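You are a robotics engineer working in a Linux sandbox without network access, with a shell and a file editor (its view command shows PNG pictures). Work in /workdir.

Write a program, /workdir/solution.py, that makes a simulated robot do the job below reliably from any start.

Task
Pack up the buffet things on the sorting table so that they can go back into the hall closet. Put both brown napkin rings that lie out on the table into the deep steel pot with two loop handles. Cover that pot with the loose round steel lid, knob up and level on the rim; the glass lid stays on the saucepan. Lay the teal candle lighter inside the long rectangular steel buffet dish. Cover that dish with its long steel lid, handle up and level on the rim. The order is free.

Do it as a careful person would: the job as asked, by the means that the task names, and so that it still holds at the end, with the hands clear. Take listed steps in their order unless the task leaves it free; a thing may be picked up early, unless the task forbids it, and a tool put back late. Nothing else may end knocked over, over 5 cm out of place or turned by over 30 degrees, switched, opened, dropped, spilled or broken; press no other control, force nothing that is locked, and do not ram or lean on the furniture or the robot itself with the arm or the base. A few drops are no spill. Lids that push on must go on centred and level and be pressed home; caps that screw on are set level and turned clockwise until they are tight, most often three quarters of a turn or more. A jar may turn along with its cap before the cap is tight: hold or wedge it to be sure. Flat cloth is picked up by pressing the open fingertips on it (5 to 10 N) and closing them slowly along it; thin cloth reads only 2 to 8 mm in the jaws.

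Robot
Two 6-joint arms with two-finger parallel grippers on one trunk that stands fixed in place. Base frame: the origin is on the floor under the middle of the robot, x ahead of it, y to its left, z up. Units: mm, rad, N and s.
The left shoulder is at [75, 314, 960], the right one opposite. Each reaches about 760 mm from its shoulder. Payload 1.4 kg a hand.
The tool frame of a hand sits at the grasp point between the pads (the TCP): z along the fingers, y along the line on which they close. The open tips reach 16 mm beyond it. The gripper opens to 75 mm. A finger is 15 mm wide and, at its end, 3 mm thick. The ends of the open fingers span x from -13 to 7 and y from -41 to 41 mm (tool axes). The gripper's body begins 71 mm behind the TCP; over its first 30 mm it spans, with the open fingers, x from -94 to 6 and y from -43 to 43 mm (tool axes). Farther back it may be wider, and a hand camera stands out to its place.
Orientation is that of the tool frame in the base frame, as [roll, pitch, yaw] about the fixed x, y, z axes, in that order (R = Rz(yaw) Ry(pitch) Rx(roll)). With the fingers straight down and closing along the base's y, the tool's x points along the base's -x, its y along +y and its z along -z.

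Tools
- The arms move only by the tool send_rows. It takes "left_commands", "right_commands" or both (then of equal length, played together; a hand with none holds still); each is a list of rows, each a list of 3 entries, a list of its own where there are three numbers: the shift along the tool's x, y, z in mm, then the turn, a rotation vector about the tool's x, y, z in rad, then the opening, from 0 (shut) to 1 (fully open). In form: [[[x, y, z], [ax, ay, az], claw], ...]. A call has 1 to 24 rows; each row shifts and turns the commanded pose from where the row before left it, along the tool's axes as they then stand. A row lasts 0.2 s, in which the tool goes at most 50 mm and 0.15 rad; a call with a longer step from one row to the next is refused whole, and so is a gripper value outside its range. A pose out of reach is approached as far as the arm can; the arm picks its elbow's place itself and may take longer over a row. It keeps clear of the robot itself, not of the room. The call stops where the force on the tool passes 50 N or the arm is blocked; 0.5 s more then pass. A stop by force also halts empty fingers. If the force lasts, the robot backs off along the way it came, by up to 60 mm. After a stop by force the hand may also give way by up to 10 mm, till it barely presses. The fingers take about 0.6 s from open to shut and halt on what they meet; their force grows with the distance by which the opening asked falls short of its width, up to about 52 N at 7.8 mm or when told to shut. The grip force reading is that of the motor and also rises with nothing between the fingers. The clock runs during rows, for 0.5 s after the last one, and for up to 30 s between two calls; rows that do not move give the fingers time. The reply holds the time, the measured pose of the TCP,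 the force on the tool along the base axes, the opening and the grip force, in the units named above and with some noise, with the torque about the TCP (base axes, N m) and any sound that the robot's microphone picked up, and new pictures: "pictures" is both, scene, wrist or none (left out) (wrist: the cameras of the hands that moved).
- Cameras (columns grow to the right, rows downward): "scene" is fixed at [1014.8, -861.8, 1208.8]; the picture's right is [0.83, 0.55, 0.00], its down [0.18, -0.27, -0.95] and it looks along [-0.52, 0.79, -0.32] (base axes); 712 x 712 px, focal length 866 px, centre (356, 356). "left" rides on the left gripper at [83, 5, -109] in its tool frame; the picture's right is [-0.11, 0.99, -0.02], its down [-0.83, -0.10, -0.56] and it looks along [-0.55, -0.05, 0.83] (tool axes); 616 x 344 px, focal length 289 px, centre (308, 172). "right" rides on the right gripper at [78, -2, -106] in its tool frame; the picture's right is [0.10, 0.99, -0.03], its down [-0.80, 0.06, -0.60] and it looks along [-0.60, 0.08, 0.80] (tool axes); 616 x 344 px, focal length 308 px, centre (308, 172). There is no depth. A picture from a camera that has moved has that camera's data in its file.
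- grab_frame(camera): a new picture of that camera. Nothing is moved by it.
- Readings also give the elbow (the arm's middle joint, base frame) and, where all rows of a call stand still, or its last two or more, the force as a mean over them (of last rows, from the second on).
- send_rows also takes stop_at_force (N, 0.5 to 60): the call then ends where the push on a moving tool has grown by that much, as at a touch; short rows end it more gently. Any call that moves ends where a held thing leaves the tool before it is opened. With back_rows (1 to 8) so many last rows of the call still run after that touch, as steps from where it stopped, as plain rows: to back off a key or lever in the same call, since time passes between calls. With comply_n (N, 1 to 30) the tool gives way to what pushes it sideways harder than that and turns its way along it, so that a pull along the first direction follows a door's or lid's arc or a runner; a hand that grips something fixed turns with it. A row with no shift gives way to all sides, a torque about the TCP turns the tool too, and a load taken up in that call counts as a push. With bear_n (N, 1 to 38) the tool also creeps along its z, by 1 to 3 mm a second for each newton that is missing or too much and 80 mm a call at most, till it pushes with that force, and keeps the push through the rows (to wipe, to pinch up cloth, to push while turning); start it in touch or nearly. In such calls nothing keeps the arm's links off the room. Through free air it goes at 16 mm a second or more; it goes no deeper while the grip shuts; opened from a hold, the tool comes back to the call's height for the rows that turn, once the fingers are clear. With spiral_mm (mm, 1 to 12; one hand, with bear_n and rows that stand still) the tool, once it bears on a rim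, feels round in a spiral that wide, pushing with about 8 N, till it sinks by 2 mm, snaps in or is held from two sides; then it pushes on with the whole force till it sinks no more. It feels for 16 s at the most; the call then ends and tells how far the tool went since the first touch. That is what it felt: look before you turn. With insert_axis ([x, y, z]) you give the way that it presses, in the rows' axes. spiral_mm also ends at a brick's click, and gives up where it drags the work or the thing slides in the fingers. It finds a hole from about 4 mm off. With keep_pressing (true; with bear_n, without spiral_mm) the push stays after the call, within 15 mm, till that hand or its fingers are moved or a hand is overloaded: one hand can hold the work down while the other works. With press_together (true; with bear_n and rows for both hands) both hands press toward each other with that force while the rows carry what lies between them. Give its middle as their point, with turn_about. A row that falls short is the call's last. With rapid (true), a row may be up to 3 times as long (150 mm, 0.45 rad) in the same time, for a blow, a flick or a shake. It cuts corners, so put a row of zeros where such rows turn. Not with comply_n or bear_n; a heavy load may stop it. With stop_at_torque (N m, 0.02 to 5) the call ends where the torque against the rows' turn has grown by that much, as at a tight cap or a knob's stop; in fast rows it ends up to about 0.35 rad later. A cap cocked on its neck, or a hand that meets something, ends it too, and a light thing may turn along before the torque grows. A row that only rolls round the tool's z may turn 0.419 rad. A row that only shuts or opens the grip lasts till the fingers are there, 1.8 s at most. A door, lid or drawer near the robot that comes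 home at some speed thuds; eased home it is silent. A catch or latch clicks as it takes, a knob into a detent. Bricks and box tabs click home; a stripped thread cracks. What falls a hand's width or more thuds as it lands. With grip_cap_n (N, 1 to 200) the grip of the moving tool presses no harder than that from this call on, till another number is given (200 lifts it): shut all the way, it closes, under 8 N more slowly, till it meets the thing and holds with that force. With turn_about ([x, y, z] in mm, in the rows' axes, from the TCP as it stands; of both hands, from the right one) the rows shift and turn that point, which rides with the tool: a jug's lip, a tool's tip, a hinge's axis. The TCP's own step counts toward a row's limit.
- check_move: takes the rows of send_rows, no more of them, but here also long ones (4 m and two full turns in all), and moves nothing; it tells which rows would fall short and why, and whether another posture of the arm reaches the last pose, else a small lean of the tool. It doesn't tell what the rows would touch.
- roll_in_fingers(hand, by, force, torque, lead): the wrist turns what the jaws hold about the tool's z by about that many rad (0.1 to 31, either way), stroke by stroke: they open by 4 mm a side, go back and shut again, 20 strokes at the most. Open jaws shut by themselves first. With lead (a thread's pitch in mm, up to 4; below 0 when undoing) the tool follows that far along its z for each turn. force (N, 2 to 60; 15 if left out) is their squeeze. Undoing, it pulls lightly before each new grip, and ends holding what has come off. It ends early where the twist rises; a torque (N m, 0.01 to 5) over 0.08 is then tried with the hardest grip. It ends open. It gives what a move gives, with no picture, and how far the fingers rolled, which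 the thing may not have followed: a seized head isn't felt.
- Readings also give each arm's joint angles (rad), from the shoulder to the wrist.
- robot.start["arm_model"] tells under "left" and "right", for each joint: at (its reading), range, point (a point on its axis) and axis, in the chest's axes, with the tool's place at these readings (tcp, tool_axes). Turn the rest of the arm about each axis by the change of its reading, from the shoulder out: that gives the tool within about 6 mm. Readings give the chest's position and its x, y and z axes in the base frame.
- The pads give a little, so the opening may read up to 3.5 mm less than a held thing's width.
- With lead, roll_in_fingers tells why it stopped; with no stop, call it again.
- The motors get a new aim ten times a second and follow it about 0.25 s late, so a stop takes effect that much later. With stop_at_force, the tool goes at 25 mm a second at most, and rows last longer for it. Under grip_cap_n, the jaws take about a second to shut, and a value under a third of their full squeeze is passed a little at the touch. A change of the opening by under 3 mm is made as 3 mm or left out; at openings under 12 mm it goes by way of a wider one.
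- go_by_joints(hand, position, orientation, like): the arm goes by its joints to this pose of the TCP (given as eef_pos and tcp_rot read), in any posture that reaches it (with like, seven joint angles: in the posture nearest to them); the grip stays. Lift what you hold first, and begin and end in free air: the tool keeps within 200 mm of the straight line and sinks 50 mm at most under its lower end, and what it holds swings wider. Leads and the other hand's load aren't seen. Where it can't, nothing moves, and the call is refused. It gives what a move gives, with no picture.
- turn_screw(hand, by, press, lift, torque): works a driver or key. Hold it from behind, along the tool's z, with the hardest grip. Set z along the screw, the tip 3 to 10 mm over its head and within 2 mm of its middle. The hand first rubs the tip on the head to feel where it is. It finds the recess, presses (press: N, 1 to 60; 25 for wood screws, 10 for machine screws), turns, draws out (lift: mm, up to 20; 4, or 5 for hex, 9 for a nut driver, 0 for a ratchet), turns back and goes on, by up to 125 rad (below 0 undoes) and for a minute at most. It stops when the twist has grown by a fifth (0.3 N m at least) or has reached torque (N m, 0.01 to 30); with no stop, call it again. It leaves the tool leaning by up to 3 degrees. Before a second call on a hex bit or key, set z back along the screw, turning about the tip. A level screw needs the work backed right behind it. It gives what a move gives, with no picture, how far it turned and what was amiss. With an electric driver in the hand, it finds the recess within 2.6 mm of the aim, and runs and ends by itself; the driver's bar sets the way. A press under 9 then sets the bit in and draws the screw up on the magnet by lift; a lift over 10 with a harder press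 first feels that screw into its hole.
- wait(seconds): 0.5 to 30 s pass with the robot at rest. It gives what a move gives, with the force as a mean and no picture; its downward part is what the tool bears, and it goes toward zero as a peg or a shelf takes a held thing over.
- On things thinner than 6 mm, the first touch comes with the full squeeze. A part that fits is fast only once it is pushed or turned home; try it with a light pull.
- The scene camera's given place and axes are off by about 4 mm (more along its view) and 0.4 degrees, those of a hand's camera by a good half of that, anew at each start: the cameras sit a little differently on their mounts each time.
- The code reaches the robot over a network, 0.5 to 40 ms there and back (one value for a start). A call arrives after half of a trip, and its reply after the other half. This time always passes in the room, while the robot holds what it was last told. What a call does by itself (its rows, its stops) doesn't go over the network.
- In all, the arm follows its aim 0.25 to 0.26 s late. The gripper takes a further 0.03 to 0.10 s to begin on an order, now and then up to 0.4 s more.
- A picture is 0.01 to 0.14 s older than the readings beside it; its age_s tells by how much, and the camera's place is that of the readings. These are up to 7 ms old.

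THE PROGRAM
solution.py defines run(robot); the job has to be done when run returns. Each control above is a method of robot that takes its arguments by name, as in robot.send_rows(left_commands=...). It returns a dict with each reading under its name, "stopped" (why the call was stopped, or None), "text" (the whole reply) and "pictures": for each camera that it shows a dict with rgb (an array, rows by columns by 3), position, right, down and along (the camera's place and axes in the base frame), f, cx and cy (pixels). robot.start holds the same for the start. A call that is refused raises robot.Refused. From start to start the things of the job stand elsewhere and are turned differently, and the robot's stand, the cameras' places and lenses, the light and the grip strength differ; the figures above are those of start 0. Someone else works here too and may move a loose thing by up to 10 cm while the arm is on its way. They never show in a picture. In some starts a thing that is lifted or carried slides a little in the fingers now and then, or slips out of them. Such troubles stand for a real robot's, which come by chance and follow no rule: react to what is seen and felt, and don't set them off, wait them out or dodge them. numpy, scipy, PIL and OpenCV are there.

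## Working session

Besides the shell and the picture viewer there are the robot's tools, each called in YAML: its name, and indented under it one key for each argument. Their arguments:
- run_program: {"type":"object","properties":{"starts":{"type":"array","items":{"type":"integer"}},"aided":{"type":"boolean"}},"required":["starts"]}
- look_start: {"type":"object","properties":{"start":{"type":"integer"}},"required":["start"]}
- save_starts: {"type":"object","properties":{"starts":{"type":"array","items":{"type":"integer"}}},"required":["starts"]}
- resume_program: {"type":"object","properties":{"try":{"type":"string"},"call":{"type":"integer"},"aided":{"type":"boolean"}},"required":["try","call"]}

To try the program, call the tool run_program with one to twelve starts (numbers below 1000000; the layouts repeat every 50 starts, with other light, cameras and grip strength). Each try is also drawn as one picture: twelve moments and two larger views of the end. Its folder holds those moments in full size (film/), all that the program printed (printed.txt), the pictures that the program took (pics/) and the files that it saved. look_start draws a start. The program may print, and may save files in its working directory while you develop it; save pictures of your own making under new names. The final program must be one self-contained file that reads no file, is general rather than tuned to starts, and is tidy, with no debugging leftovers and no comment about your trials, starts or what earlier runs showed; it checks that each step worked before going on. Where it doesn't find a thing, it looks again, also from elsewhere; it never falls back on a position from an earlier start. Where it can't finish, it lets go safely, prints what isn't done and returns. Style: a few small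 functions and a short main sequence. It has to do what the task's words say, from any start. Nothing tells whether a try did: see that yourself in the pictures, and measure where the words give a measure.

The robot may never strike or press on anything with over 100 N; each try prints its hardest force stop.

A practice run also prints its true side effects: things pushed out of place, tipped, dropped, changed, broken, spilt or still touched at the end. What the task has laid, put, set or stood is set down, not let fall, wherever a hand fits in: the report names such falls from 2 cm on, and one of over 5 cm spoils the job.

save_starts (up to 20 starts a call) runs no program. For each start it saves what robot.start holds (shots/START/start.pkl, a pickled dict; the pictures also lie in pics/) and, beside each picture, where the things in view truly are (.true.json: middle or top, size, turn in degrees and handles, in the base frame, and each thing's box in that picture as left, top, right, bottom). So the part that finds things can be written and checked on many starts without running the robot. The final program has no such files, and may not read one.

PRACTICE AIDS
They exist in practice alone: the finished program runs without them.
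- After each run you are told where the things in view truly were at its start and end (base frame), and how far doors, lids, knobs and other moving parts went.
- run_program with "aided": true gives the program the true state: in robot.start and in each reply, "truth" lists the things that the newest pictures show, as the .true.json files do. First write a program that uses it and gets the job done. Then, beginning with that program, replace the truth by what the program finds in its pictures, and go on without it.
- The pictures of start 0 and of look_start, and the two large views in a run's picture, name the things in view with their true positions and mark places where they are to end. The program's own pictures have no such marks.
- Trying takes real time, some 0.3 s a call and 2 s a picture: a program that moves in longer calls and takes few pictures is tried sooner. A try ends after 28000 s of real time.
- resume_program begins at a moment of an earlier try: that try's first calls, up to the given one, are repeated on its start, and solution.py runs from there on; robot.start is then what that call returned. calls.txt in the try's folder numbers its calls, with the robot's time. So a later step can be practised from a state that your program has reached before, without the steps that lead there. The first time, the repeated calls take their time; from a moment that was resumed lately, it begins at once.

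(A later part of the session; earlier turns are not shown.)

View /workdir/dev/m1.png

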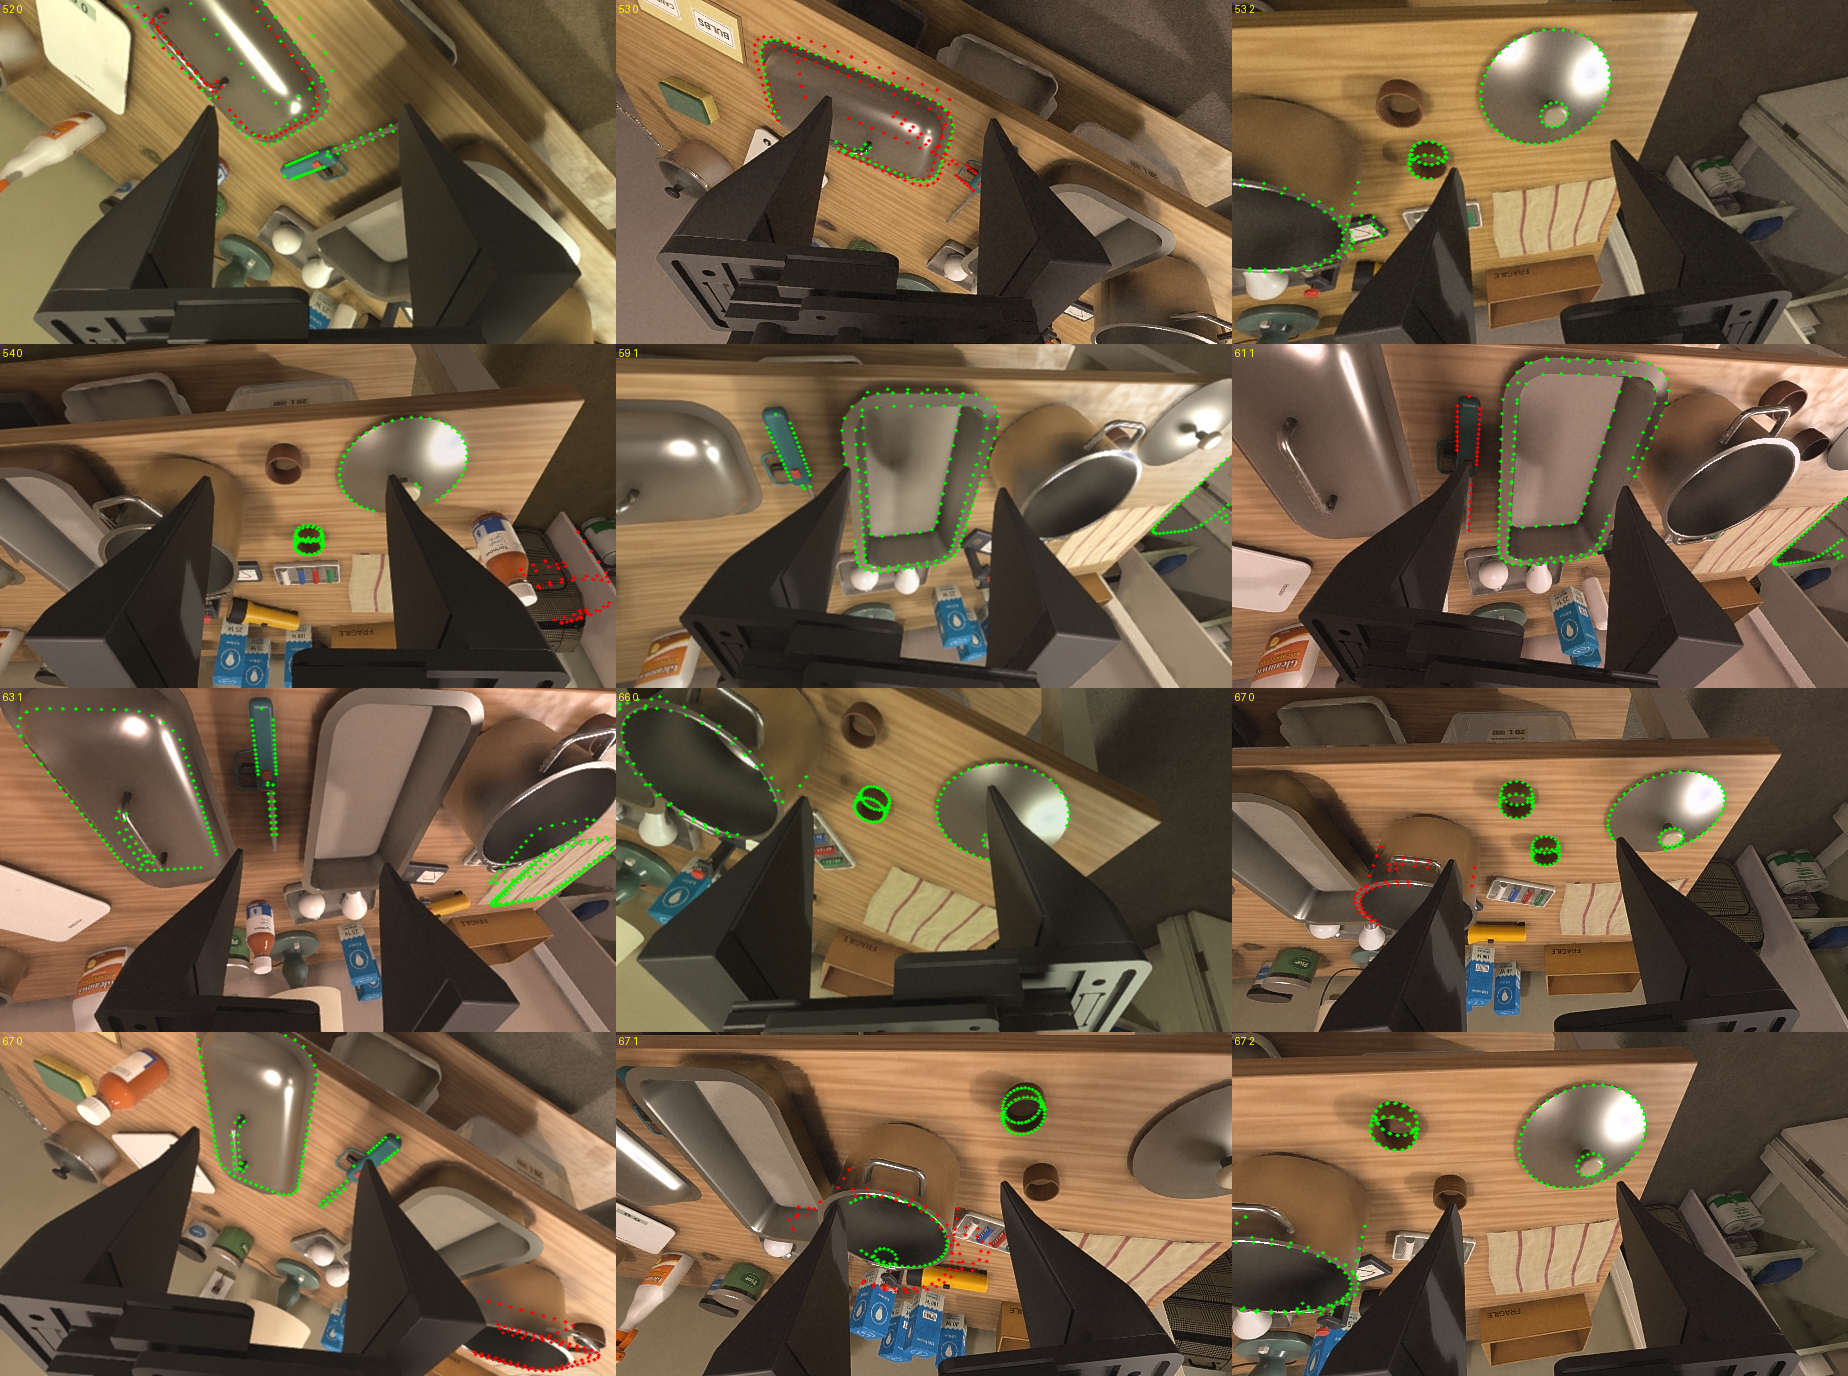

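```bash
cd /workdir && ls -la . src dev runs && cat src/p1.py
```

```text
.:
total 36
drwxr-xr-x  8 agent agent 4096 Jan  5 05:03 .
drwxr-xr-x 22 root  root  4096 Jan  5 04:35 ..
drwxr-xr-x  2 agent agent 4096 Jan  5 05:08 dev
drwxr-xr-x  2 agent agent 4096 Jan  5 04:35 pics
drwxr-xr-x 17 agent agent 4096 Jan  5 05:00 runs
drwxr-xr-x 22 agent agent 4096 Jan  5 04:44 shots
-rw-r--r--  1 agent agent 2870 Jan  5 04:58 solution.py
drwxr-xr-x  2 agent agent 4096 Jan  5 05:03 src
drwxr-xr-x  3 agent agent 4096 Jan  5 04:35 start0

dev:
total 260068
drwxr-xr-x 2 agent agent      4096 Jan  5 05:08 .
drwxr-xr-x 8 agent agent      4096 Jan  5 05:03 ..
-rw-r--r-- 1 agent agent 249840761 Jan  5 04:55 all.pkl
-rw-r--r-- 1 agent agent      1962 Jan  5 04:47 base.py
-rw-r--r-- 1 agent agent      2449 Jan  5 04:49 calib.py
-rw-r--r-- 1 agent agent      4952 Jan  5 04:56 dims.pkl
-rw-r--r-- 1 agent agent      1322 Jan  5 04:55 dims.py
-rw-r--r-- 1 agent agent      7426 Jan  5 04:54 efit.py
-rw-r--r-- 1 agent agent      1487 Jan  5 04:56 errm.py
-rw-r--r-- 1 agent agent      2558 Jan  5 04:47 ex1.py
-rw-r--r-- 1 agent agent      1336 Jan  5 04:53 ex2.py
-rw-r--r-- 1 agent agent       908 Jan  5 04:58 ex3.py
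-rw-r--r-- 1 agent agent       905 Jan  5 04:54 hand.py
-rw-r--r-- 1 agent agent       485 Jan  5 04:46 kin.py
-rw-r--r-- 1 agent agent   3727817 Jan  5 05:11 m1.png
-rw-r--r-- 1 agent agent   3322059 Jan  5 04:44 m2.png
-rw-r--r-- 1 agent agent   3264430 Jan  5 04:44 m3.png
-rw-r--r-- 1 agent agent   3201862 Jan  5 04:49 m_left.png
-rw-r--r-- 1 agent agent   2846157 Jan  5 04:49 m_right.png
-rw-r--r-- 1 agent agent       703 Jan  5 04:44 mont.py
-rw-r--r-- 1 agent agent       922 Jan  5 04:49 ov.py
-rw-r--r-- 1 agent agent       715 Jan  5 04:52 ov2.py
-rw-r--r-- 1 agent agent      1345 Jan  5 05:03 t1.py
-rw-r--r-- 1 agent agent      1611 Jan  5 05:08 t2.py
-rw-r--r-- 1 agent agent       783 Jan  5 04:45 tab.py
-rw-r--r-- 1 agent agent       931 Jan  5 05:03 tv.py

runs:
total 68
drwxr-xr-x 17 agent agent 4096 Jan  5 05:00 .
drwxr-xr-x  8 agent agent 4096 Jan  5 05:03 ..
drwxr-xr-x  4 agent agent 4096 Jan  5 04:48 002_start0
drwxr-xr-x  4 agent agent 4096 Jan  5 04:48 002_start1
drwxr-xr-x  4 agent agent 4096 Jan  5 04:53 003_start12
drwxr-xr-x  4 agent agent 4096 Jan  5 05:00 004_start52
drwxr-xr-x  4 agent agent 4096 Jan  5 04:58 004_start53
drwxr-xr-x  4 agent agent 4096 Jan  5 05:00 004_start54
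drwxr-xr-x  4 agent agent 4096 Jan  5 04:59 004_start55
drwxr-xr-x  4 agent agent 4096 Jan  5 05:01 004_start57
drwxr-xr-x  4 agent agent 4096 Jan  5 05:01 004_start59
drwxr-xr-x  4 agent agent 4096 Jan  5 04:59 004_start61
drwxr-xr-x  4 agent agent 4096 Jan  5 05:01 004_start63
drwxr-xr-x  4 agent agent 4096 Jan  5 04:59 004_start64
drwxr-xr-x  4 agent agent 4096 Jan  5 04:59 004_start66
drwxr-xr-x  4 agent agent 4096 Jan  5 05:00 004_start67
drwxr-xr-x  4 agent agent 4096 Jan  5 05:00 004_start68

src:
total 36
drwxr-xr-x 2 agent agent  4096 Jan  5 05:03 .
drwxr-xr-x 8 agent agent  4096 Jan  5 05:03 ..
-rw-r--r-- 1 agent agent  8217 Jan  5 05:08 p1.py
-rw-r--r-- 1 agent agent 15107 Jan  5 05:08 p2.py
"""Packs the buffet things: rings into the pot, lighter into the dish, a lid on each.

The things are found by matching their outlines in the pictures. One Kalman filter holds their
poses together with the errors of the joints and cameras. Grips and paths are searched for reach
and clearance, and every step is checked by sight. Units: mm and rad; poses are 4x4 matrices.
"""
from dataclasses import dataclass

import cv2
import numpy as np
from numpy.linalg import inv, norm
from scipy.spatial.transform import Rotation

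DEG = np.pi / 180
RNG = np.random.default_rng(0)


# ---------------------------------------------------------------- geometry

def rigid(x=0, y=0, z=0, rx=0, ry=0, rz=0):
    """The pose with this shift and rotation vector; arrays give a stack of poses."""
    v = np.stack(np.broadcast_arrays(x, y, z, rx, ry, rz), -1).astype(float)
    pose = np.zeros(v.shape[:-1] + (4, 4))
    turn = Rotation.from_rotvec(v[..., 3:].reshape(-1, 3)).as_matrix()
    pose[..., :3, :3] = turn.reshape(v.shape[:-1] + (3, 3))
    pose[..., :3, 3], pose[..., 3, 3] = v[..., :3], 1
    return pose


def between(a, b):
    """Shift and rotation vector that lead from pose a to pose b, in the axes of a."""
    step = inv(a) @ b
    return np.r_[step[:3, 3], Rotation.from_matrix(step[:3, :3]).as_rotvec()]


def turned(pose, vectors):
    return vectors @ np.swapaxes(pose[..., :3, :3], -1, -2)


def placed(pose, points):
    return turned(pose, points) + pose[..., None, :3, 3]


def unit(v):
    return v / (np.sqrt((v * v).sum(-1, keepdims=True)) + 1e-9)


def heading(pose):
    return np.arctan2(pose[..., 1, 0], pose[..., 0, 0])


def grid(xs, ys, zs):
    return np.stack(np.meshgrid(xs, ys, zs), -1).reshape(-1, 3).astype(float)


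# ---------------------------------------------------------------- the robot's build

SIDE = {"left": 1, "right": -1}
ROOT = {hand: np.array([60.0, 300.0 * side, 960.0]) for hand, side in SIDE.items()}
FLANGE_TO_TOOL = rigid(ry=np.pi) @ rigid(44, 0, 166.3)
UPPER_ARM, FOREARM, FOREARM_BEND = 264, np.hypot(245, 60), np.arctan2(60, 245)
JOINT_RANGE = np.array([[-2.5, -1.53, 0.03, -1.53, -1.53, -2.05], [2.5, 2.05, 3.05, 1.53, 1.53, 2.05]])
OPEN = 75.0


def tool_pose(joints):
    swing, shoulder, elbow, pitch, tilt, roll = joints
    links = rigid([0, 20, 0, 245, 0, 0], 0, [0, 0, UPPER_ARM, 60, -74, 0], [0, 0, 0, 0, tilt, 0],
                  [0, shoulder, elbow - np.pi / 2, pitch - np.pi / 2, 0, 0], [swing, 0, 0, 0, 0, roll])
    return np.linalg.multi_dot([*links, FLANGE_TO_TOOL])


def forward(hand, joints):
    return rigid(*ROOT[hand]) @ tool_pose(joints)


def inverse(hand, pose):
    """Joint angles for tool poses, and how much reach is to spare (about mm, below 0 if none)."""
    flange = pose @ inv(FLANGE_TO_TOOL)
    x, y, z = np.moveaxis(flange[..., :3, 3] - ROOT[hand], -1, 0)
    swing = np.arctan2(y, x)
    m = rigid(rz=-swing) @ flange
    pitch, tilt = np.arctan2(m[..., 0, 2], m[..., 2, 2]), -np.arcsin(m[..., 1, 2].clip(-1, 1))
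    roll = np.arctan2(m[..., 1, 0], m[..., 1, 1])
    out, up = np.hypot(x, y) - 20 + 74 * np.sin(pitch), z + 74 * np.cos(pitch)
    span = np.hypot(out, up)
    fold = np.arccos(((span ** 2 - UPPER_ARM ** 2 - FOREARM ** 2) / (2 * UPPER_ARM * FOREARM)).clip(-1, 1))
    shoulder = np.arctan2(out, up) - np.arctan2(FOREARM * np.sin(fold), UPPER_ARM + FOREARM * np.cos(fold))
    elbow = fold + FOREARM_BEND
    joints = np.stack([swing, shoulder, elbow, pitch + np.pi - shoulder - elbow, tilt, roll], -1)
    to_stop = np.minimum(joints - JOINT_RANGE[0], JOINT_RANGE[1] - joints).min(-1)
    return joints, np.minimum(UPPER_ARM + FOREARM - span, 100 * (to_stop - 0.05))


def hand_parts(opening):
    """Points on the convex parts of a hand, in its tool frame: fingers, body, wrist and camera."""
    sections = [(16, -5, 3), (6, -15, 5), (-8, -28, 8), (-20, -41, 13), (-33, -57, 21),
                (-46, -92, 27), (-66, -92, 27)]
    fingers = [np.vstack([grid(np.linspace(front, 7, 3), side * (opening / 2 + np.array([0, thick])), z)
                          for z, front, thick in sections]) for side in (1, -1)]
    body = grid(np.linspace(-94, 6, 5), [-43, 0, 43], [-62, -82])
    wrist = grid([-74, -44, -14], [-30, 30], [-82, -260])
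    camera = np.vstack([grid(np.arange(10, 80, 8), 0, -113), grid([78, 90, 102], [-20, 20], [-105, -130])])
    return fingers + [body, wrist, camera]


# ---------------------------------------------------------------- the things' shapes

def loop(a, b, r, z, n, bulge=0, at=(0, 0)):
    """Edge points (place, direction, bulge) at distance r round a level rectangle of half sides a, b."""
    angles = np.linspace(0, np.pi / 2, 9) + np.arange(4)[:, None] * np.pi / 2
    corners = np.array([[a, b], [-a, b], [-a, -b], [a, -b]])[:, None]
    line = (corners + r * np.stack([np.cos(angles), np.sin(angles)], -1)).reshape(-1, 2)
    way = np.r_[0, np.cumsum(norm(np.roll(line, -1, 0) - line, axis=1))]
    x, y, angle = (np.interp((np.arange(n) + 0.5) / n * way[-1], way, v) for v in
                   (np.r_[line[:, 0], line[0, 0]], np.r_[line[:, 1], line[0, 1]], np.r_[angles.ravel(), 2 * np.pi]))
    return np.stack(np.broadcast_arrays(x + at[0], y + at[1], z, -np.sin(angle), np.cos(angle), 0, bulge), -1)


def rod(start, end, radius, n):
    """Edge points on both flanks of a cylinder."""
    along = unit(np.subtract(end, start))
    return np.array([[*p, *(sign * along), radius] for sign in (1, -1) for p in np.linspace(start, end, n)])


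@dataclass
class Shape:
    """A kind of thing, in a frame at the middle of its foot."""
    edges: np.ndarray   # see loop and rod
    face: np.ndarray    # points that show its colour
    colour: str
    solids: list        # (x, y, a, b, inner r, outer r, top): upright walls round rectangles
    size_doubt: float = 0.005


FULL = -99
RING = Shape(
    np.vstack([loop(0, 0, 22.5, 27, 16), loop(0, 0, 22, 0.5, 16), rod((0, 0, 6), (0, 0, 22), 23.2, 3)]),
    np.vstack([loop(0, 0, 19, 23, 8), loop(0, 0, 19, 10, 8)])[:, :3], "brown",
    [(0, 0, 0, 0, 19, 23.5, 28)], 0.05)
POT = Shape(
    np.vstack([loop(0, 0, 83, 121, 36), loop(0, 0, 75.5, 121.5, 36), rod((0, 0, 20), (0, 0, 95), 76, 5)]
              + [rod((s * 108, -15, 108), (s * 108, 15, 108), 4, 3) for s in (1, -1)]
              + [rod((s * 86, y, 108), (s * 98, y, 108), 4, 2) for s in (1, -1) for y in (28.5, -28.5)]),
    loop(0, 0, 62, 121, 16)[:, :3], "steel",
    [(0, 0, 0, 0, 74, 82, 122), (0, 0, 0, 0, FULL, 74, 3)] + [(s * 96, 0, 12, 28, FULL, 5, 112) for s in (1, -1)])
POT_LID = Shape(
    np.vstack([loop(0, 0, 83, 4.7, 48), loop(0, 0, 10.5, 45, 14, bulge=6)]),
    loop(0, 0, 70, 8, 16)[:, :3], "steel",
    [(0, 0, 0, 0, FULL, 83, 6), (0, 0, 0, 0, FULL, 50, 14), (0, 0, 0, 0, FULL, 16.5, 52)])
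DISH = Shape(
    np.vstack([loop(117.5, 43.2, 45, 64, 64), loop(117.5, 43.2, 31.5, 64, 48), loop(119.7, 44.8, 18.5, 2, 32)]),
    loop(117, 43, 25, 64, 16)[:, :3], "steel",
    [(0, 0, 117.5, 43, 29, 45, 64), (0, 0, 117.5, 43, 22, 30, 30), (0, 0, 117.5, 43, FULL, 22, 3)])
DISH_LID = Shape(
    np.vstack([loop(117, 42.7, 45.5, 1, 72), rod((-38, 0, 70), (38, 0, 70), 4.5, 6)]
              + [rod((x, 0, 48), (x, 0, 60), 4.5, 2) for x in (50, -50)]),
    loop(100, 30, 10, 42, 16)[:, :3], "steel",
    [(0, 0, 117, 43, FULL, 45, 2), (0, 0, 117, 43, FULL, 28, 22), (0, 0, 117, 43, FULL, 12, 42),
     (0, 0, 50, 0, FULL, 5, 75)])
LIGHTER = Shape(
    np.vstack([loop(42, 3, 0.5, 10, 28, bulge=9), rod((60, 3, 9), (174, 3, 9), 4, 8)]),
    grid([-38, -28, -18, -8, 2, 12], [-3, 3], 16), "teal",
    [(0, 0, 47, 8, FULL, 4, 20), (115, 3, 60, 0, FULL, 4, 13), (25, -26, 22, 10, FULL, 3, 13)])
SHAPES = {"pot": POT, "pot lid": POT_LID, "ring 1": RING, "ring 2": RING,
          "dish": DISH, "dish lid": DISH_LID, "lighter": LIGHTER}


def distance(shape, points):
    """How far points (in the shape's frame) lie outside it; below 0 inside."""
    px, py, pz = np.moveaxis(points, -1, 0)
    gaps = []
    for x, y, a, b, inner, outer, top in shape.solids:
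        r = np.hypot((abs(px - x) - a).clip(0), (abs(py - y) - b).clip(0))
        gaps.append(np.maximum.reduce([inner - r, r - outer, pz - top, -pz - 3]))
    return np.minimum.reduce(gaps)
```

```bash
cd /workdir && cat src/p2.py
```

```text
# ---------------------------------------------------------------- matching shapes in a picture

class Picture:
    """A picture made ready for matching. Poses here are in the camera's frame."""
    DIRECTIONS = 12

    def __init__(self, camera, data):
        self.camera, self.f = camera, data["f"]
        self.centre = np.array([data["cx"], data["cy"]])
        self.pose = np.eye(4)
        self.pose[:3] = np.column_stack([data[key] for key in ("right", "down", "along", "position")])
        self.rgb = cv2.GaussianBlur(np.asarray(data["rgb"], np.float32), (0, 0), 0.8)
        self.size = np.array(self.rgb.shape[1::-1])
        self.tones = self.rgb @ np.float32([[0.33, 0.33, 0.33], [1.5, 0, -1.5], [2, -2, 0]]).T
        self.light = cv2.GaussianBlur(self.tones[..., 0], (0, 0), 3) + 20
        self.clear = np.pad(np.ones(self.size[::-1] - 6, np.uint8), 3)
        self.edges, self.colours = self.edge_maps(), self.colour_maps()

    def edge_maps(self):
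        """Per direction, how surely an edge runs at a pixel: sharp, and spread for searching."""
        gx, gy = (cv2.Sobel(self.tones, -1, *d) / (8 * self.light[..., None]) for d in ((1, 0), (0, 1)))
        xx, xy, yy = ((a * b).sum(2) for a, b in ((gx, gx), (gx, gy), (gy, gy)))
        total = xx + yy + 1e-9
        strength = total / (total + 0.018 ** 2) * np.sqrt(total / cv2.dilate(total, np.ones((3, 3))))
        angles = np.arange(self.DIRECTIONS) * np.pi / self.DIRECTIONS
        sharp = [(strength * ((c * c * xx + 2 * c * s * xy + s * s * yy) / total) ** 4).astype(np.float32)
                 for c, s in zip(np.cos(angles), np.sin(angles))]
        return np.array(sharp), np.array([cv2.blur(cv2.dilate(m, np.ones((5, 5))), (5, 5)) for m in sharp])

    def colour_maps(self):
        """How much each pixel looks like steel, a ring or the lighter, judged against the table's wood."""
        log = np.log(self.rgb + 4)
        tint = np.dstack([log.mean(2), log[..., 0] - log[..., 2], log[..., 0] - log[..., 1]])
        warm = tint[(tint[..., 1] > 0.2) & (tint[..., 1] < 1.3)]
        warmth = warm[:, 0] + np.log(warm[:, 1])
        self.tint = tint - (np.median(warm[warmth >= np.quantile(warmth, 0.6)], 0) if len(warm) else 0)
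        bright, yellow, red = np.moveaxis(self.tint, 2, 0)
        return {"steel": np.interp(yellow, [-0.2, -0.06], [1, 0]) * (red > -0.5),
                "brown": np.interp(bright, [-0.6, -0.25], [1, 0]) * np.interp(red + 0.3 * yellow, [-0.1, 0.02], [0, 1]),
                "teal": np.interp(red, [-0.6, -0.35], [1, 0])}

    def pixels(self, points):
        return points[..., :2] / points[..., 2:].clip(1) * self.f + self.centre

    def cells(self, points):
        u = self.pixels(points).clip(0, self.size - 1).astype(int)
        return u[..., 1], u[..., 0]

    def cover(self, points):
        """Leaves out what lies behind a convex body."""
        if points[:, 2].min() > 20:
            outline = cv2.convexHull(self.pixels(points).astype(np.int32))
            cv2.fillConvexPoly(self.clear, outline, 0)
            cv2.polylines(self.clear, [outline], True, 0, 7)

    def outline(self, edges, pose):
        """Where edge points appear, and the normals of the outline there."""
        points = placed(pose, edges[:, :3])
        normals = unit(np.cross(points, turned(pose, edges[:, 3:6])))
        return points + normals * edges[:, 6:], normals

    def likeness(self, shape, edges, poses, spread=0):
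        """How well the picture bears out the shape at each pose, from 0 to 1."""
        points, normals = self.outline(edges, poses)
        bins = np.rint(np.arctan2(normals[..., 1], normals[..., 0]) / np.pi * self.DIRECTIONS).astype(int)
        on_edge, on_face = self.cells(points), self.cells(placed(poses, shape.face))
        score = 1
        for cells, found in ((on_edge, self.edges[spread][(bins % self.DIRECTIONS, *on_edge)]),
                             (on_face, 0.25 + 0.75 * self.colours[shape.colour][on_face])):
            seen = self.clear[cells]
            score = score * (found * seen).mean(-1) / (0.85 * seen.mean(-1) + 0.15)
        return score

    def edge_offsets(self, pixels, normals, reach):
        """How far along its normal the likeliest edge lies from each pixel, and whether there is one."""
        steps = np.arange(-reach - 1, reach + 1.01, 0.25)
        at = (pixels[:, None] + normals[:, None] * steps[:, None] - 0.5).astype(np.float32)
        tones, light = (cv2.remap(m, at, None, cv2.INTER_LINEAR, borderMode=cv2.BORDER_REPLICATE)
                        for m in (self.tones, self.light))
        slope = norm(tones[:, 6:] - tones[:, :-6], axis=2) / light[:, 3:-3]
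        inner, steps = slope[:, 1:-1], steps[4:-4]
        peaks = (inner >= slope[:, 2:]) & (inner > slope[:, :-2])
        worth = peaks * inner / (inner + 0.15) * np.exp(-(steps / reach) ** 2)
        return steps[worth.argmax(1)], worth.max(1) > 0.13

    def align(self, edges, expected, doubt, pose, reaches):
        """Draws a pose onto the picture's edges. Returns it with the information gained."""
        nudges, prior, information = rigid(*np.eye(6) * 1e-4), inv(doubt), np.zeros((6, 6))
        for reach in reaches:
            points, normals = self.outline(edges, pose)
            pixels, normals = self.pixels(points), unit(normals[:, :2])
            offsets, found = self.edge_offsets(pixels, normals, reach)
            weights = found * self.clear[self.cells(points)] / (1 + (3 * offsets / reach) ** 2) / 1.5
            slopes = ((self.pixels(self.outline(edges, pose @ nudges)[0]) - pixels) * normals).sum(2) / 1e-4
            information = slopes * weights @ slopes.T
            pull = slopes * weights @ offsets - prior @ between(expected, pose)
            pose = pose @ rigid(*np.linalg.solve(information + prior, pull))
        return pose, information

    def candidates(self, shape, edges, poses, count):
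        """Indices of the poses that fit best and differ from each other."""
        chunks = np.array_split(poses.astype(np.float32), len(poses) // 4000 + 1)
        scores = np.concatenate([self.likeness(shape, edges.astype(np.float32), c, 1) for c in chunks])
        order = np.argsort(-scores)[:60 * count]
        marks, chosen = self.pixels(placed(poses[order], edges[::5, :3])), []
        while len(order) and len(chosen) < count:
            chosen.append(order[0])
            apart = norm(marks - marks[0], axis=2).mean(1) > 3
            order, marks = order[apart], marks[apart]
        return chosen

    def match(self, shape, edges, expected, doubt):
        """The best fit near an expected pose: likeness, pose and information."""
        slips = RNG.standard_normal((2500, 6)) * RNG.uniform(0, 1.6, (2500, 1))
        poses = expected @ rigid(*np.linalg.cholesky(doubt) @ slips.T)
        starts = [expected, *poses[self.candidates(shape, edges, poses, 5)]]
        fits = [self.align(edges, expected, doubt, start, (6, 4, 3, 2, 2)) for start in starts]
        return max(((self.likeness(shape, edges, fit[0]), *fit) for fit in fits), key=lambda fit: fit[0])


# ---------------------------------------------------------------- what the robot believes

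JOINT_ERROR = np.array([1, 1.5, 1.5, 2, 2, 3.5]) * DEG
JOINT_PLAY = np.array([0.2, 0.25, 0.3, 0.4, 0.4, 0.5]) * DEG
CAMERA_ERROR = np.array([3, 3, 6, 0.4 * DEG, 0.4 * DEG, 0.4 * DEG])
MATCH_ERROR = np.array([0.4, 0.4, 0.4, 0.2 * DEG, 0.2 * DEG, 0.1 * DEG])
LYING = np.array([25, 25, 0.5, 0.1 * DEG, 0.1 * DEG, 8 * DEG])
SURE = 0.42


class World:
    """A Kalman filter over the things' poses, the table's height and the robot's own errors."""

    def __init__(self):
        spreads = {"table": [12], "scene camera": CAMERA_ERROR}
        for hand in SIDE:
            spreads |= {hand: JOINT_ERROR, hand + " play": JOINT_PLAY, hand + " camera": 0.55 * CAMERA_ERROR}
        for name, shape in SHAPES.items():
            spreads |= {name: LYING, name + " size": [shape.size_doubt]}
        ends = np.cumsum([len(s) for s in spreads.values()])
        self.slot = {key: slice(end - len(s), end) for (key, s), end in zip(spreads.items(), ends)}
        self.state = np.zeros(ends[-1])
        self.doubt = np.diag(np.concatenate(list(spreads.values())) ** 2)
        self.things = {}    # name: (the table, hand or thing that carries it, pose on that)
        self.joints, self.opening = {}, {}

    def read(self, reply):
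        """Takes the arms' readings; the farther a joint has gone, the less is known of its play."""
        for hand in SIDE:
            turn = Rotation.from_euler("xyz", reply[hand + "_tcp_rot"]).as_rotvec()
            joints = inverse(hand, rigid(*reply[hand + "_eef_pos"], *turn))[0]
            gone = norm(joints - self.joints.get(hand, joints))
            self.forget(hand + " play", JOINT_PLAY, keep=np.exp(-gone))
            self.joints[hand], self.opening[hand] = joints, reply[hand + "_opening"]

    def forget(self, key, spread, keep=0.0):
        slot = self.slot[key]
        self.state[slot] *= keep
        self.doubt[slot] *= keep
        self.doubt[:, slot] *= keep
        self.doubt[slot, slot] += (1 - keep ** 2) * np.diag(np.square(spread))

    def put(self, name, carrier, pose, spread):
        """From now on the thing is thought to be at about this pose and to go with its carrier."""
        self.things[name] = carrier, inv(self.pose(carrier)) @ pose
        self.forget(name, spread)

    def pose(self, key, state=None):
        """The true pose of the table, a hand's tool or a thing."""
        state = self.state if state is None else state
        own = state[self.slot[key]]
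        if key == "table":
            return rigid(z=800 + own[0])
        if key in SIDE:
            return forward(key, self.joints[key] + own + state[self.slot[key + " play"]])
        carrier, pose = self.things[key]
        return self.pose(carrier, state) @ pose @ rigid(*own)

    def camera(self, picture, state=None):
        state, pose = self.state if state is None else state, picture.pose
        if picture.camera in SIDE:
            pose = self.pose(picture.camera, state) @ inv(forward(picture.camera, self.joints[picture.camera])) @ pose
        return pose @ rigid(*state[self.slot[picture.camera + " camera"]])

    def apparent(self, picture, name, state):
        """The pose in the camera's frame at which the thing's nominal shape looks as the thing does."""
        pose = inv(self.camera(picture, state)) @ self.pose(name, state)
        pose[:3, 3] /= 1 + state[self.slot[name + " size"]]
        return pose

    def predict(self, picture, name):
        """The apparent pose, its slopes by the state, and its covariance."""
        pose, slopes = self.apparent(picture, name, self.state), np.zeros((6, len(self.state)))
        involved = ("table", picture.camera, name, self.things[name][0])
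        for i in np.r_[tuple(slot for key, slot in self.slot.items() if key.startswith(involved))]:
            nudged = self.state + 1e-4 * (np.arange(len(self.state)) == i)
            slopes[:, i] = between(pose, self.apparent(picture, name, nudged)) / 1e-4
        return pose, slopes, slopes @ self.doubt @ slopes.T + np.diag(MATCH_ERROR ** 2)

    def gap(self, points, but=()):
        """How far points lie from the known things."""
        gaps = np.full(points.shape[:-1], 40.0)
        for name in self.things.keys() - set(but):
            local = placed(inv(self.pose(name)), points)
            near = (abs(local) < abs(SHAPES[name].edges[:, :3]).max(0) + 45).all(-1)
            gaps[near] = np.minimum(gaps[near], distance(SHAPES[name], local[near]))
        return gaps

    def picture(self, camera, data):
        """A picture with the hands left out."""
        picture = Picture(camera, data)
        for hand in SIDE:
            for part in hand_parts(self.opening[hand]):
                picture.cover(placed(inv(self.camera(picture)) @ self.pose(hand), part))
        return picture

    def unhidden(self, picture, name):
        """The thing's edge points that no thing hides."""
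        edges = SHAPES[name].edges
        points = placed(self.pose(name), edges[:, :3])
        rays = unit(self.camera(picture)[:3, 3] - points)
        samples = points[:, None] + rays[:, None] * np.arange(4, 260, 4)[:, None]
        own = distance(SHAPES[name], placed(inv(self.pose(name)), samples)).min(1)
        return edges[(self.gap(samples, but=[name]).min(1) > 0) & ((own > 0) | (edges[:, 6] > 0))]

    def observe(self, picture, name):
        """Looks for a thing where it should be and learns from it. None if it is out of sight."""
        expected, slopes, doubt = self.predict(picture, name)
        edges = self.unhidden(picture, name)
        if picture.clear[picture.cells(placed(expected, edges[:, :3]))].sum() < 0.25 * len(SHAPES[name].edges):
            return None
        likeness, pose, information = picture.match(SHAPES[name], edges, expected, doubt)
        step = between(expected, pose)
        surprise = step @ inv(doubt) @ step
        TRACE("observe", self, picture, name, edges, expected, pose, likeness, surprise)  #DEV
        if likeness < SURE or surprise > 25:
            return False
        gain = self.doubt @ slopes.T @ inv(doubt)
        self.state += gain @ step
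        self.doubt -= gain @ (doubt - inv(inv(doubt) + information)) @ gain.T
        return True

    def discover(self, picture, name):
        """Searches all of the table within reach for a thing, and tells whether it is there."""
        shape, camera = SHAPES[name], self.camera(picture)
        self.things.pop(name, None)
        spots = placed(self.pose("table"), RNG.uniform([300, -750, 0], [820, 750, 0], (120000, 3)))
        pixels = picture.pixels(placed(inv(camera), spots))
        spots = spots[((pixels > 0) & (pixels < picture.size)).all(1) & (self.gap(spots + [0, 0, 1]) > 5)]
        if len(spots) < 100:
            return False
        lying = rigid(*spots.T, rz=RNG.uniform(-np.pi, np.pi, len(spots)))
        states = RNG.multivariate_normal(self.state, self.doubt, 60, method="eigh")
        views = np.array([inv(self.camera(picture, s)) @ self.pose("table", s) @ inv(self.pose("table")) for s in states])
        finds = []
        for i in picture.candidates(shape, shape.edges[::2], views[np.arange(len(spots)) % 60] @ lying, 12):
            self.put(name, "table", lying[i], LYING)
            expected, _, doubt = self.predict(picture, name)
            edges = self.unhidden(picture, name)
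            if len(edges) > 0.4 * len(shape.edges):
                likeness, pose, _ = picture.match(shape, edges, views[i % 60] @ lying[i], doubt)
                finds.append((likeness, camera @ pose))
        self.things.pop(name)
        likeness, pose = max(finds, key=lambda find: find[0], default=(0, None))
        TRACE("discover", self, picture, name, finds)  #DEV
        if likeness >= SURE:
            self.put(name, "table", rigid(*pose[:2, 3], spots[0, 2], rz=heading(pose)), LYING)
            if not self.observe(picture, name):
                self.things.pop(name)
        return name in self.things
```

```bash
cd /workdir && cat dev/tv.py dev/t2.py dev/base.py dev/ex3.py dev/mont.py
```

```text
import sys,pickle,glob,time
sys.path.insert(0,'/workdir/dev')
exec(open('/workdir/src/p1.py').read()+open('/workdir/src/p2.py').read())
from mont import mont
np.set_printoptions(precision=2,suppress=True,linewidth=200)
NM={'cooking pot':'pot','pot lid':'pot lid','buffet dish':'dish','buffet dish lid':'dish lid','candle lighter':'lighter'}
def truth(r):
    T={};k=0
    for t in r.get('truth') or []:
        if 'centre' not in t: continue
        n=NM.get(t['name'])
        if t['name']=='napkin ring': k+=1;n=f'ring {k}'
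        if n:
            P=rigid(*t['centre'][:2],t['foot_top_z'][0],rz=t['yaw']*DEG)
            T[n]=P@rigid(-63.3,13) if n=='lighter' else P
    return T
EV=[]
def TRACE(*a): EV.append(a)
def draw(im,pic,edges,pose,col):
    pts=pic.outline(edges,pose)[0]
    for u,ok in zip(pic.pixels(pts),pic.clear[pic.cells(pts)]):
        if ok: cv2.circle(im,tuple(np.int32((u-.5)*16)),18,col,-1,cv2.LINE_AA,4)
from tv import *
import collections
ST=collections.defaultdict(list);ims=[];lab=[]
JOB={'left':['pot lid','pot','ring 1','ring 2'],'right':['dish','dish lid','lighter']}
for run in sorted(glob.glob('runs/004_*')):
    L=pickle.load(open(run+'/log.pkl','rb'));T=truth(L[1]);t0=time.time();out=''
    for k,r in enumerate(L[1:]):
        W=World();W.read(r)
        for cam in('left','right'):
            pic=W.picture(cam,r['pictures'][cam]);im=r['pictures'][cam]['rgb'].copy();bad=0
            for n in JOB[cam]:
                EV.clear();C=W.camera(pic);o=W.discover(pic,n)
                F=[e for e in EV if e[0]=='discover'][0][4]
                ts=[T[m] for m in T if m==n or m[:4]==n[:4]=='ring']
                good=lambda P:any(norm(P[:2,3]-t[:2,3])<55 and (n[:4]=='ring' or n=='pot lid' or abs(np.sin((heading(P)-heading(t))/(2 if n=='lighter' else 1)))<.2) for t in ts)
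                tr=max([f[0] for f in F if good(f[1])],default=0);fa=max([f[0] for f in F if not good(f[1])],default=0)
                ST[n].append((tr,fa))
                if o and not good(W.pose(n)): out+=f' WRONG{k}:{n}:{tr:.2f}/{fa:.2f}';bad=1
                if not o and k==0: out+=f' miss:{n}:{tr:.2f}';bad=1
                if F: draw(im,pic,SHAPES[n].edges,inv(C)@max(F,key=lambda f:f[0])[1],(0,255,0) if o else (255,0,0))
            if bad: ims.append(im);lab.append(run[-2:]+' %d'%k)
    print(run[-2:],round(time.time()-t0),out,flush=True)
for k,v in sorted(ST.items()): v=np.array(v);print(k,len(v),'true',np.quantile(v[:,0],[.1,.2,.35,.5,.9]),'false',np.sort(v[:,1])[-6:])
mont(ims[:12],3,'dev/m1.png',1,lab)
import pickle
import numpy as np
from scipy.spatial.transform import Rotation as Rot

SIDE = {"left": 1, "right": -1}
DOWN = np.diag([-1.0, 1.0, -1.0])
WRIST = np.array([44.0, 0.0, 166.3])

def rot(axis, a):
    return Rot.from_euler(axis, a).as_matrix()

def ik(hand, p, R):
    s = SIDE[hand]
    w = p - R @ WRIST - [60, 300 * s, 960]
    az = np.arctan2(w[1], w[0])
    pitch, tilt, roll = Rot.from_matrix(rot("z", -az) @ R @ DOWN).as_euler("YXZ")
    u, v = np.hypot(w[0], w[1]) - 20 + 74 * np.sin(pitch), w[2] + 74 * np.cos(pitch)
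    d, a, b = np.hypot(u, v), 264.0, np.hypot(245, 60)
    if not 100 < d < a + b - 4:
        return None
    q2 = np.arctan2(u, v) - np.arccos((d * d + a * a - b * b) / (2 * a * d))
    q4 = np.arccos((d * d - a * a - b * b) / (2 * a * b)) + np.arctan2(60, 245)
    q = np.array([-s * az, q2, 0, q4, pitch + np.pi - q2 - q4, np.pi / 2 + s * tilt, s * roll])
    lo = np.array([-2.5, -1.45, 0, .1, -1.47, .1, -1.98]); hi = np.array([2.9, 2, 0, 2.98, 1.47, 3.04, 1.98])
    return q if np.all((q >= lo) & (q <= hi)) else None

def pose(r, hand):
    return np.array(r[hand + "_eef_pos"]), rot("xyz", r[hand + "_tcp_rot"])

def mount(r, hand):
    p, R = pose(r, hand); c = r["pictures"][hand]
    return R.T @ (c["position"] - p), R.T @ np.column_stack([c["right"], c["down"], c["along"]])

def view_pose(hand, mnt, eye, target, up_deg=12):
    """tool poses that put the camera at eye, with target up_deg above the picture centre"""
    z = np.array(target, float) - eye; z /= np.linalg.norm(z)
    x = np.cross([1., 0, 0.3], z); x /= np.linalg.norm(x)
    out = []
    for a in np.radians(np.arange(-180, 180, 10)):
        C = np.column_stack([x, np.cross(z, x), z]) @ rot("z", a) @ rot("x", -np.radians(up_deg))
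        R = C @ mnt[1].T; R = Rot.from_matrix(R).as_matrix(); p = eye - R @ mnt[0]
        q = ik(hand, p, R)
        if q is not None: out.append((abs(a), p, R, q))
    return sorted(out, key=lambda o: o[0])

LOG = []
def rec(tag, r):
    r = dict(r); r["tag"] = tag; LOG.append(r); return r

def run(robot):
    r = rec("start", robot.start)
    M = {h: mount(r, h) for h in SIDE}
    try:
        up = [[[5, 0, -20], [0, 0, 0], 1]] * 6
        robot.send_rows(left_commands=up, right_commands=up)
        for eye, tg in (((200, 300, 1150), (520, 300, 800)), ((290, 230, 1130), (580, 150, 800)), ((280, 370, 1130), (560, 430, 800))):
            for h, s in SIDE.items():
                _, p, R, q = view_pose(h, M[h], np.array(eye, float) * [1, s, 1], np.array(tg) * [1, s, 1], 8)[0]
                robot.go_by_joints(hand=h, position=list(p), orientation=list(Rot.from_matrix(R).as_euler("xyz")), like=list(q))
            z = [[[0, 0, 0], [0, 0, 0], 1]]
            rec("survey", robot.send_rows(left_commands=z, right_commands=z, pictures="both"))
    finally:
        pickle.dump(LOG, open("log.pkl", "wb"))
import pickle,sys,numpy as np
from PIL import Image, ImageDraw
def mont(ims,cols,out,scale=1.0,labels=None):
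    h,w=ims[0].shape[:2]
    rows=(len(ims)+cols-1)//cols
    W,H=int(w*scale),int(h*scale)
    M=Image.new('RGB',(W*cols,H*rows))
    for i,im in enumerate(ims):
        I=Image.fromarray(im).resize((W,H),Image.LANCZOS)
        if labels: ImageDraw.Draw(I).text((3,3),str(labels[i]),fill=(255,255,0))
        M.paste(I,((i%cols)*W,(i//cols)*H))
    M.save(out)
if __name__=='__main__':
    cam=sys.argv[1]; out=sys.argv[2]; cols=int(sys.argv[3]); sc=float(sys.argv[4]); S=sys.argv[5:]
    mont([pickle.load(open(f'shots/{s}/start.pkl','rb'))['pictures'][cam]['rgb'] for s in S],cols,out,sc,S)
```

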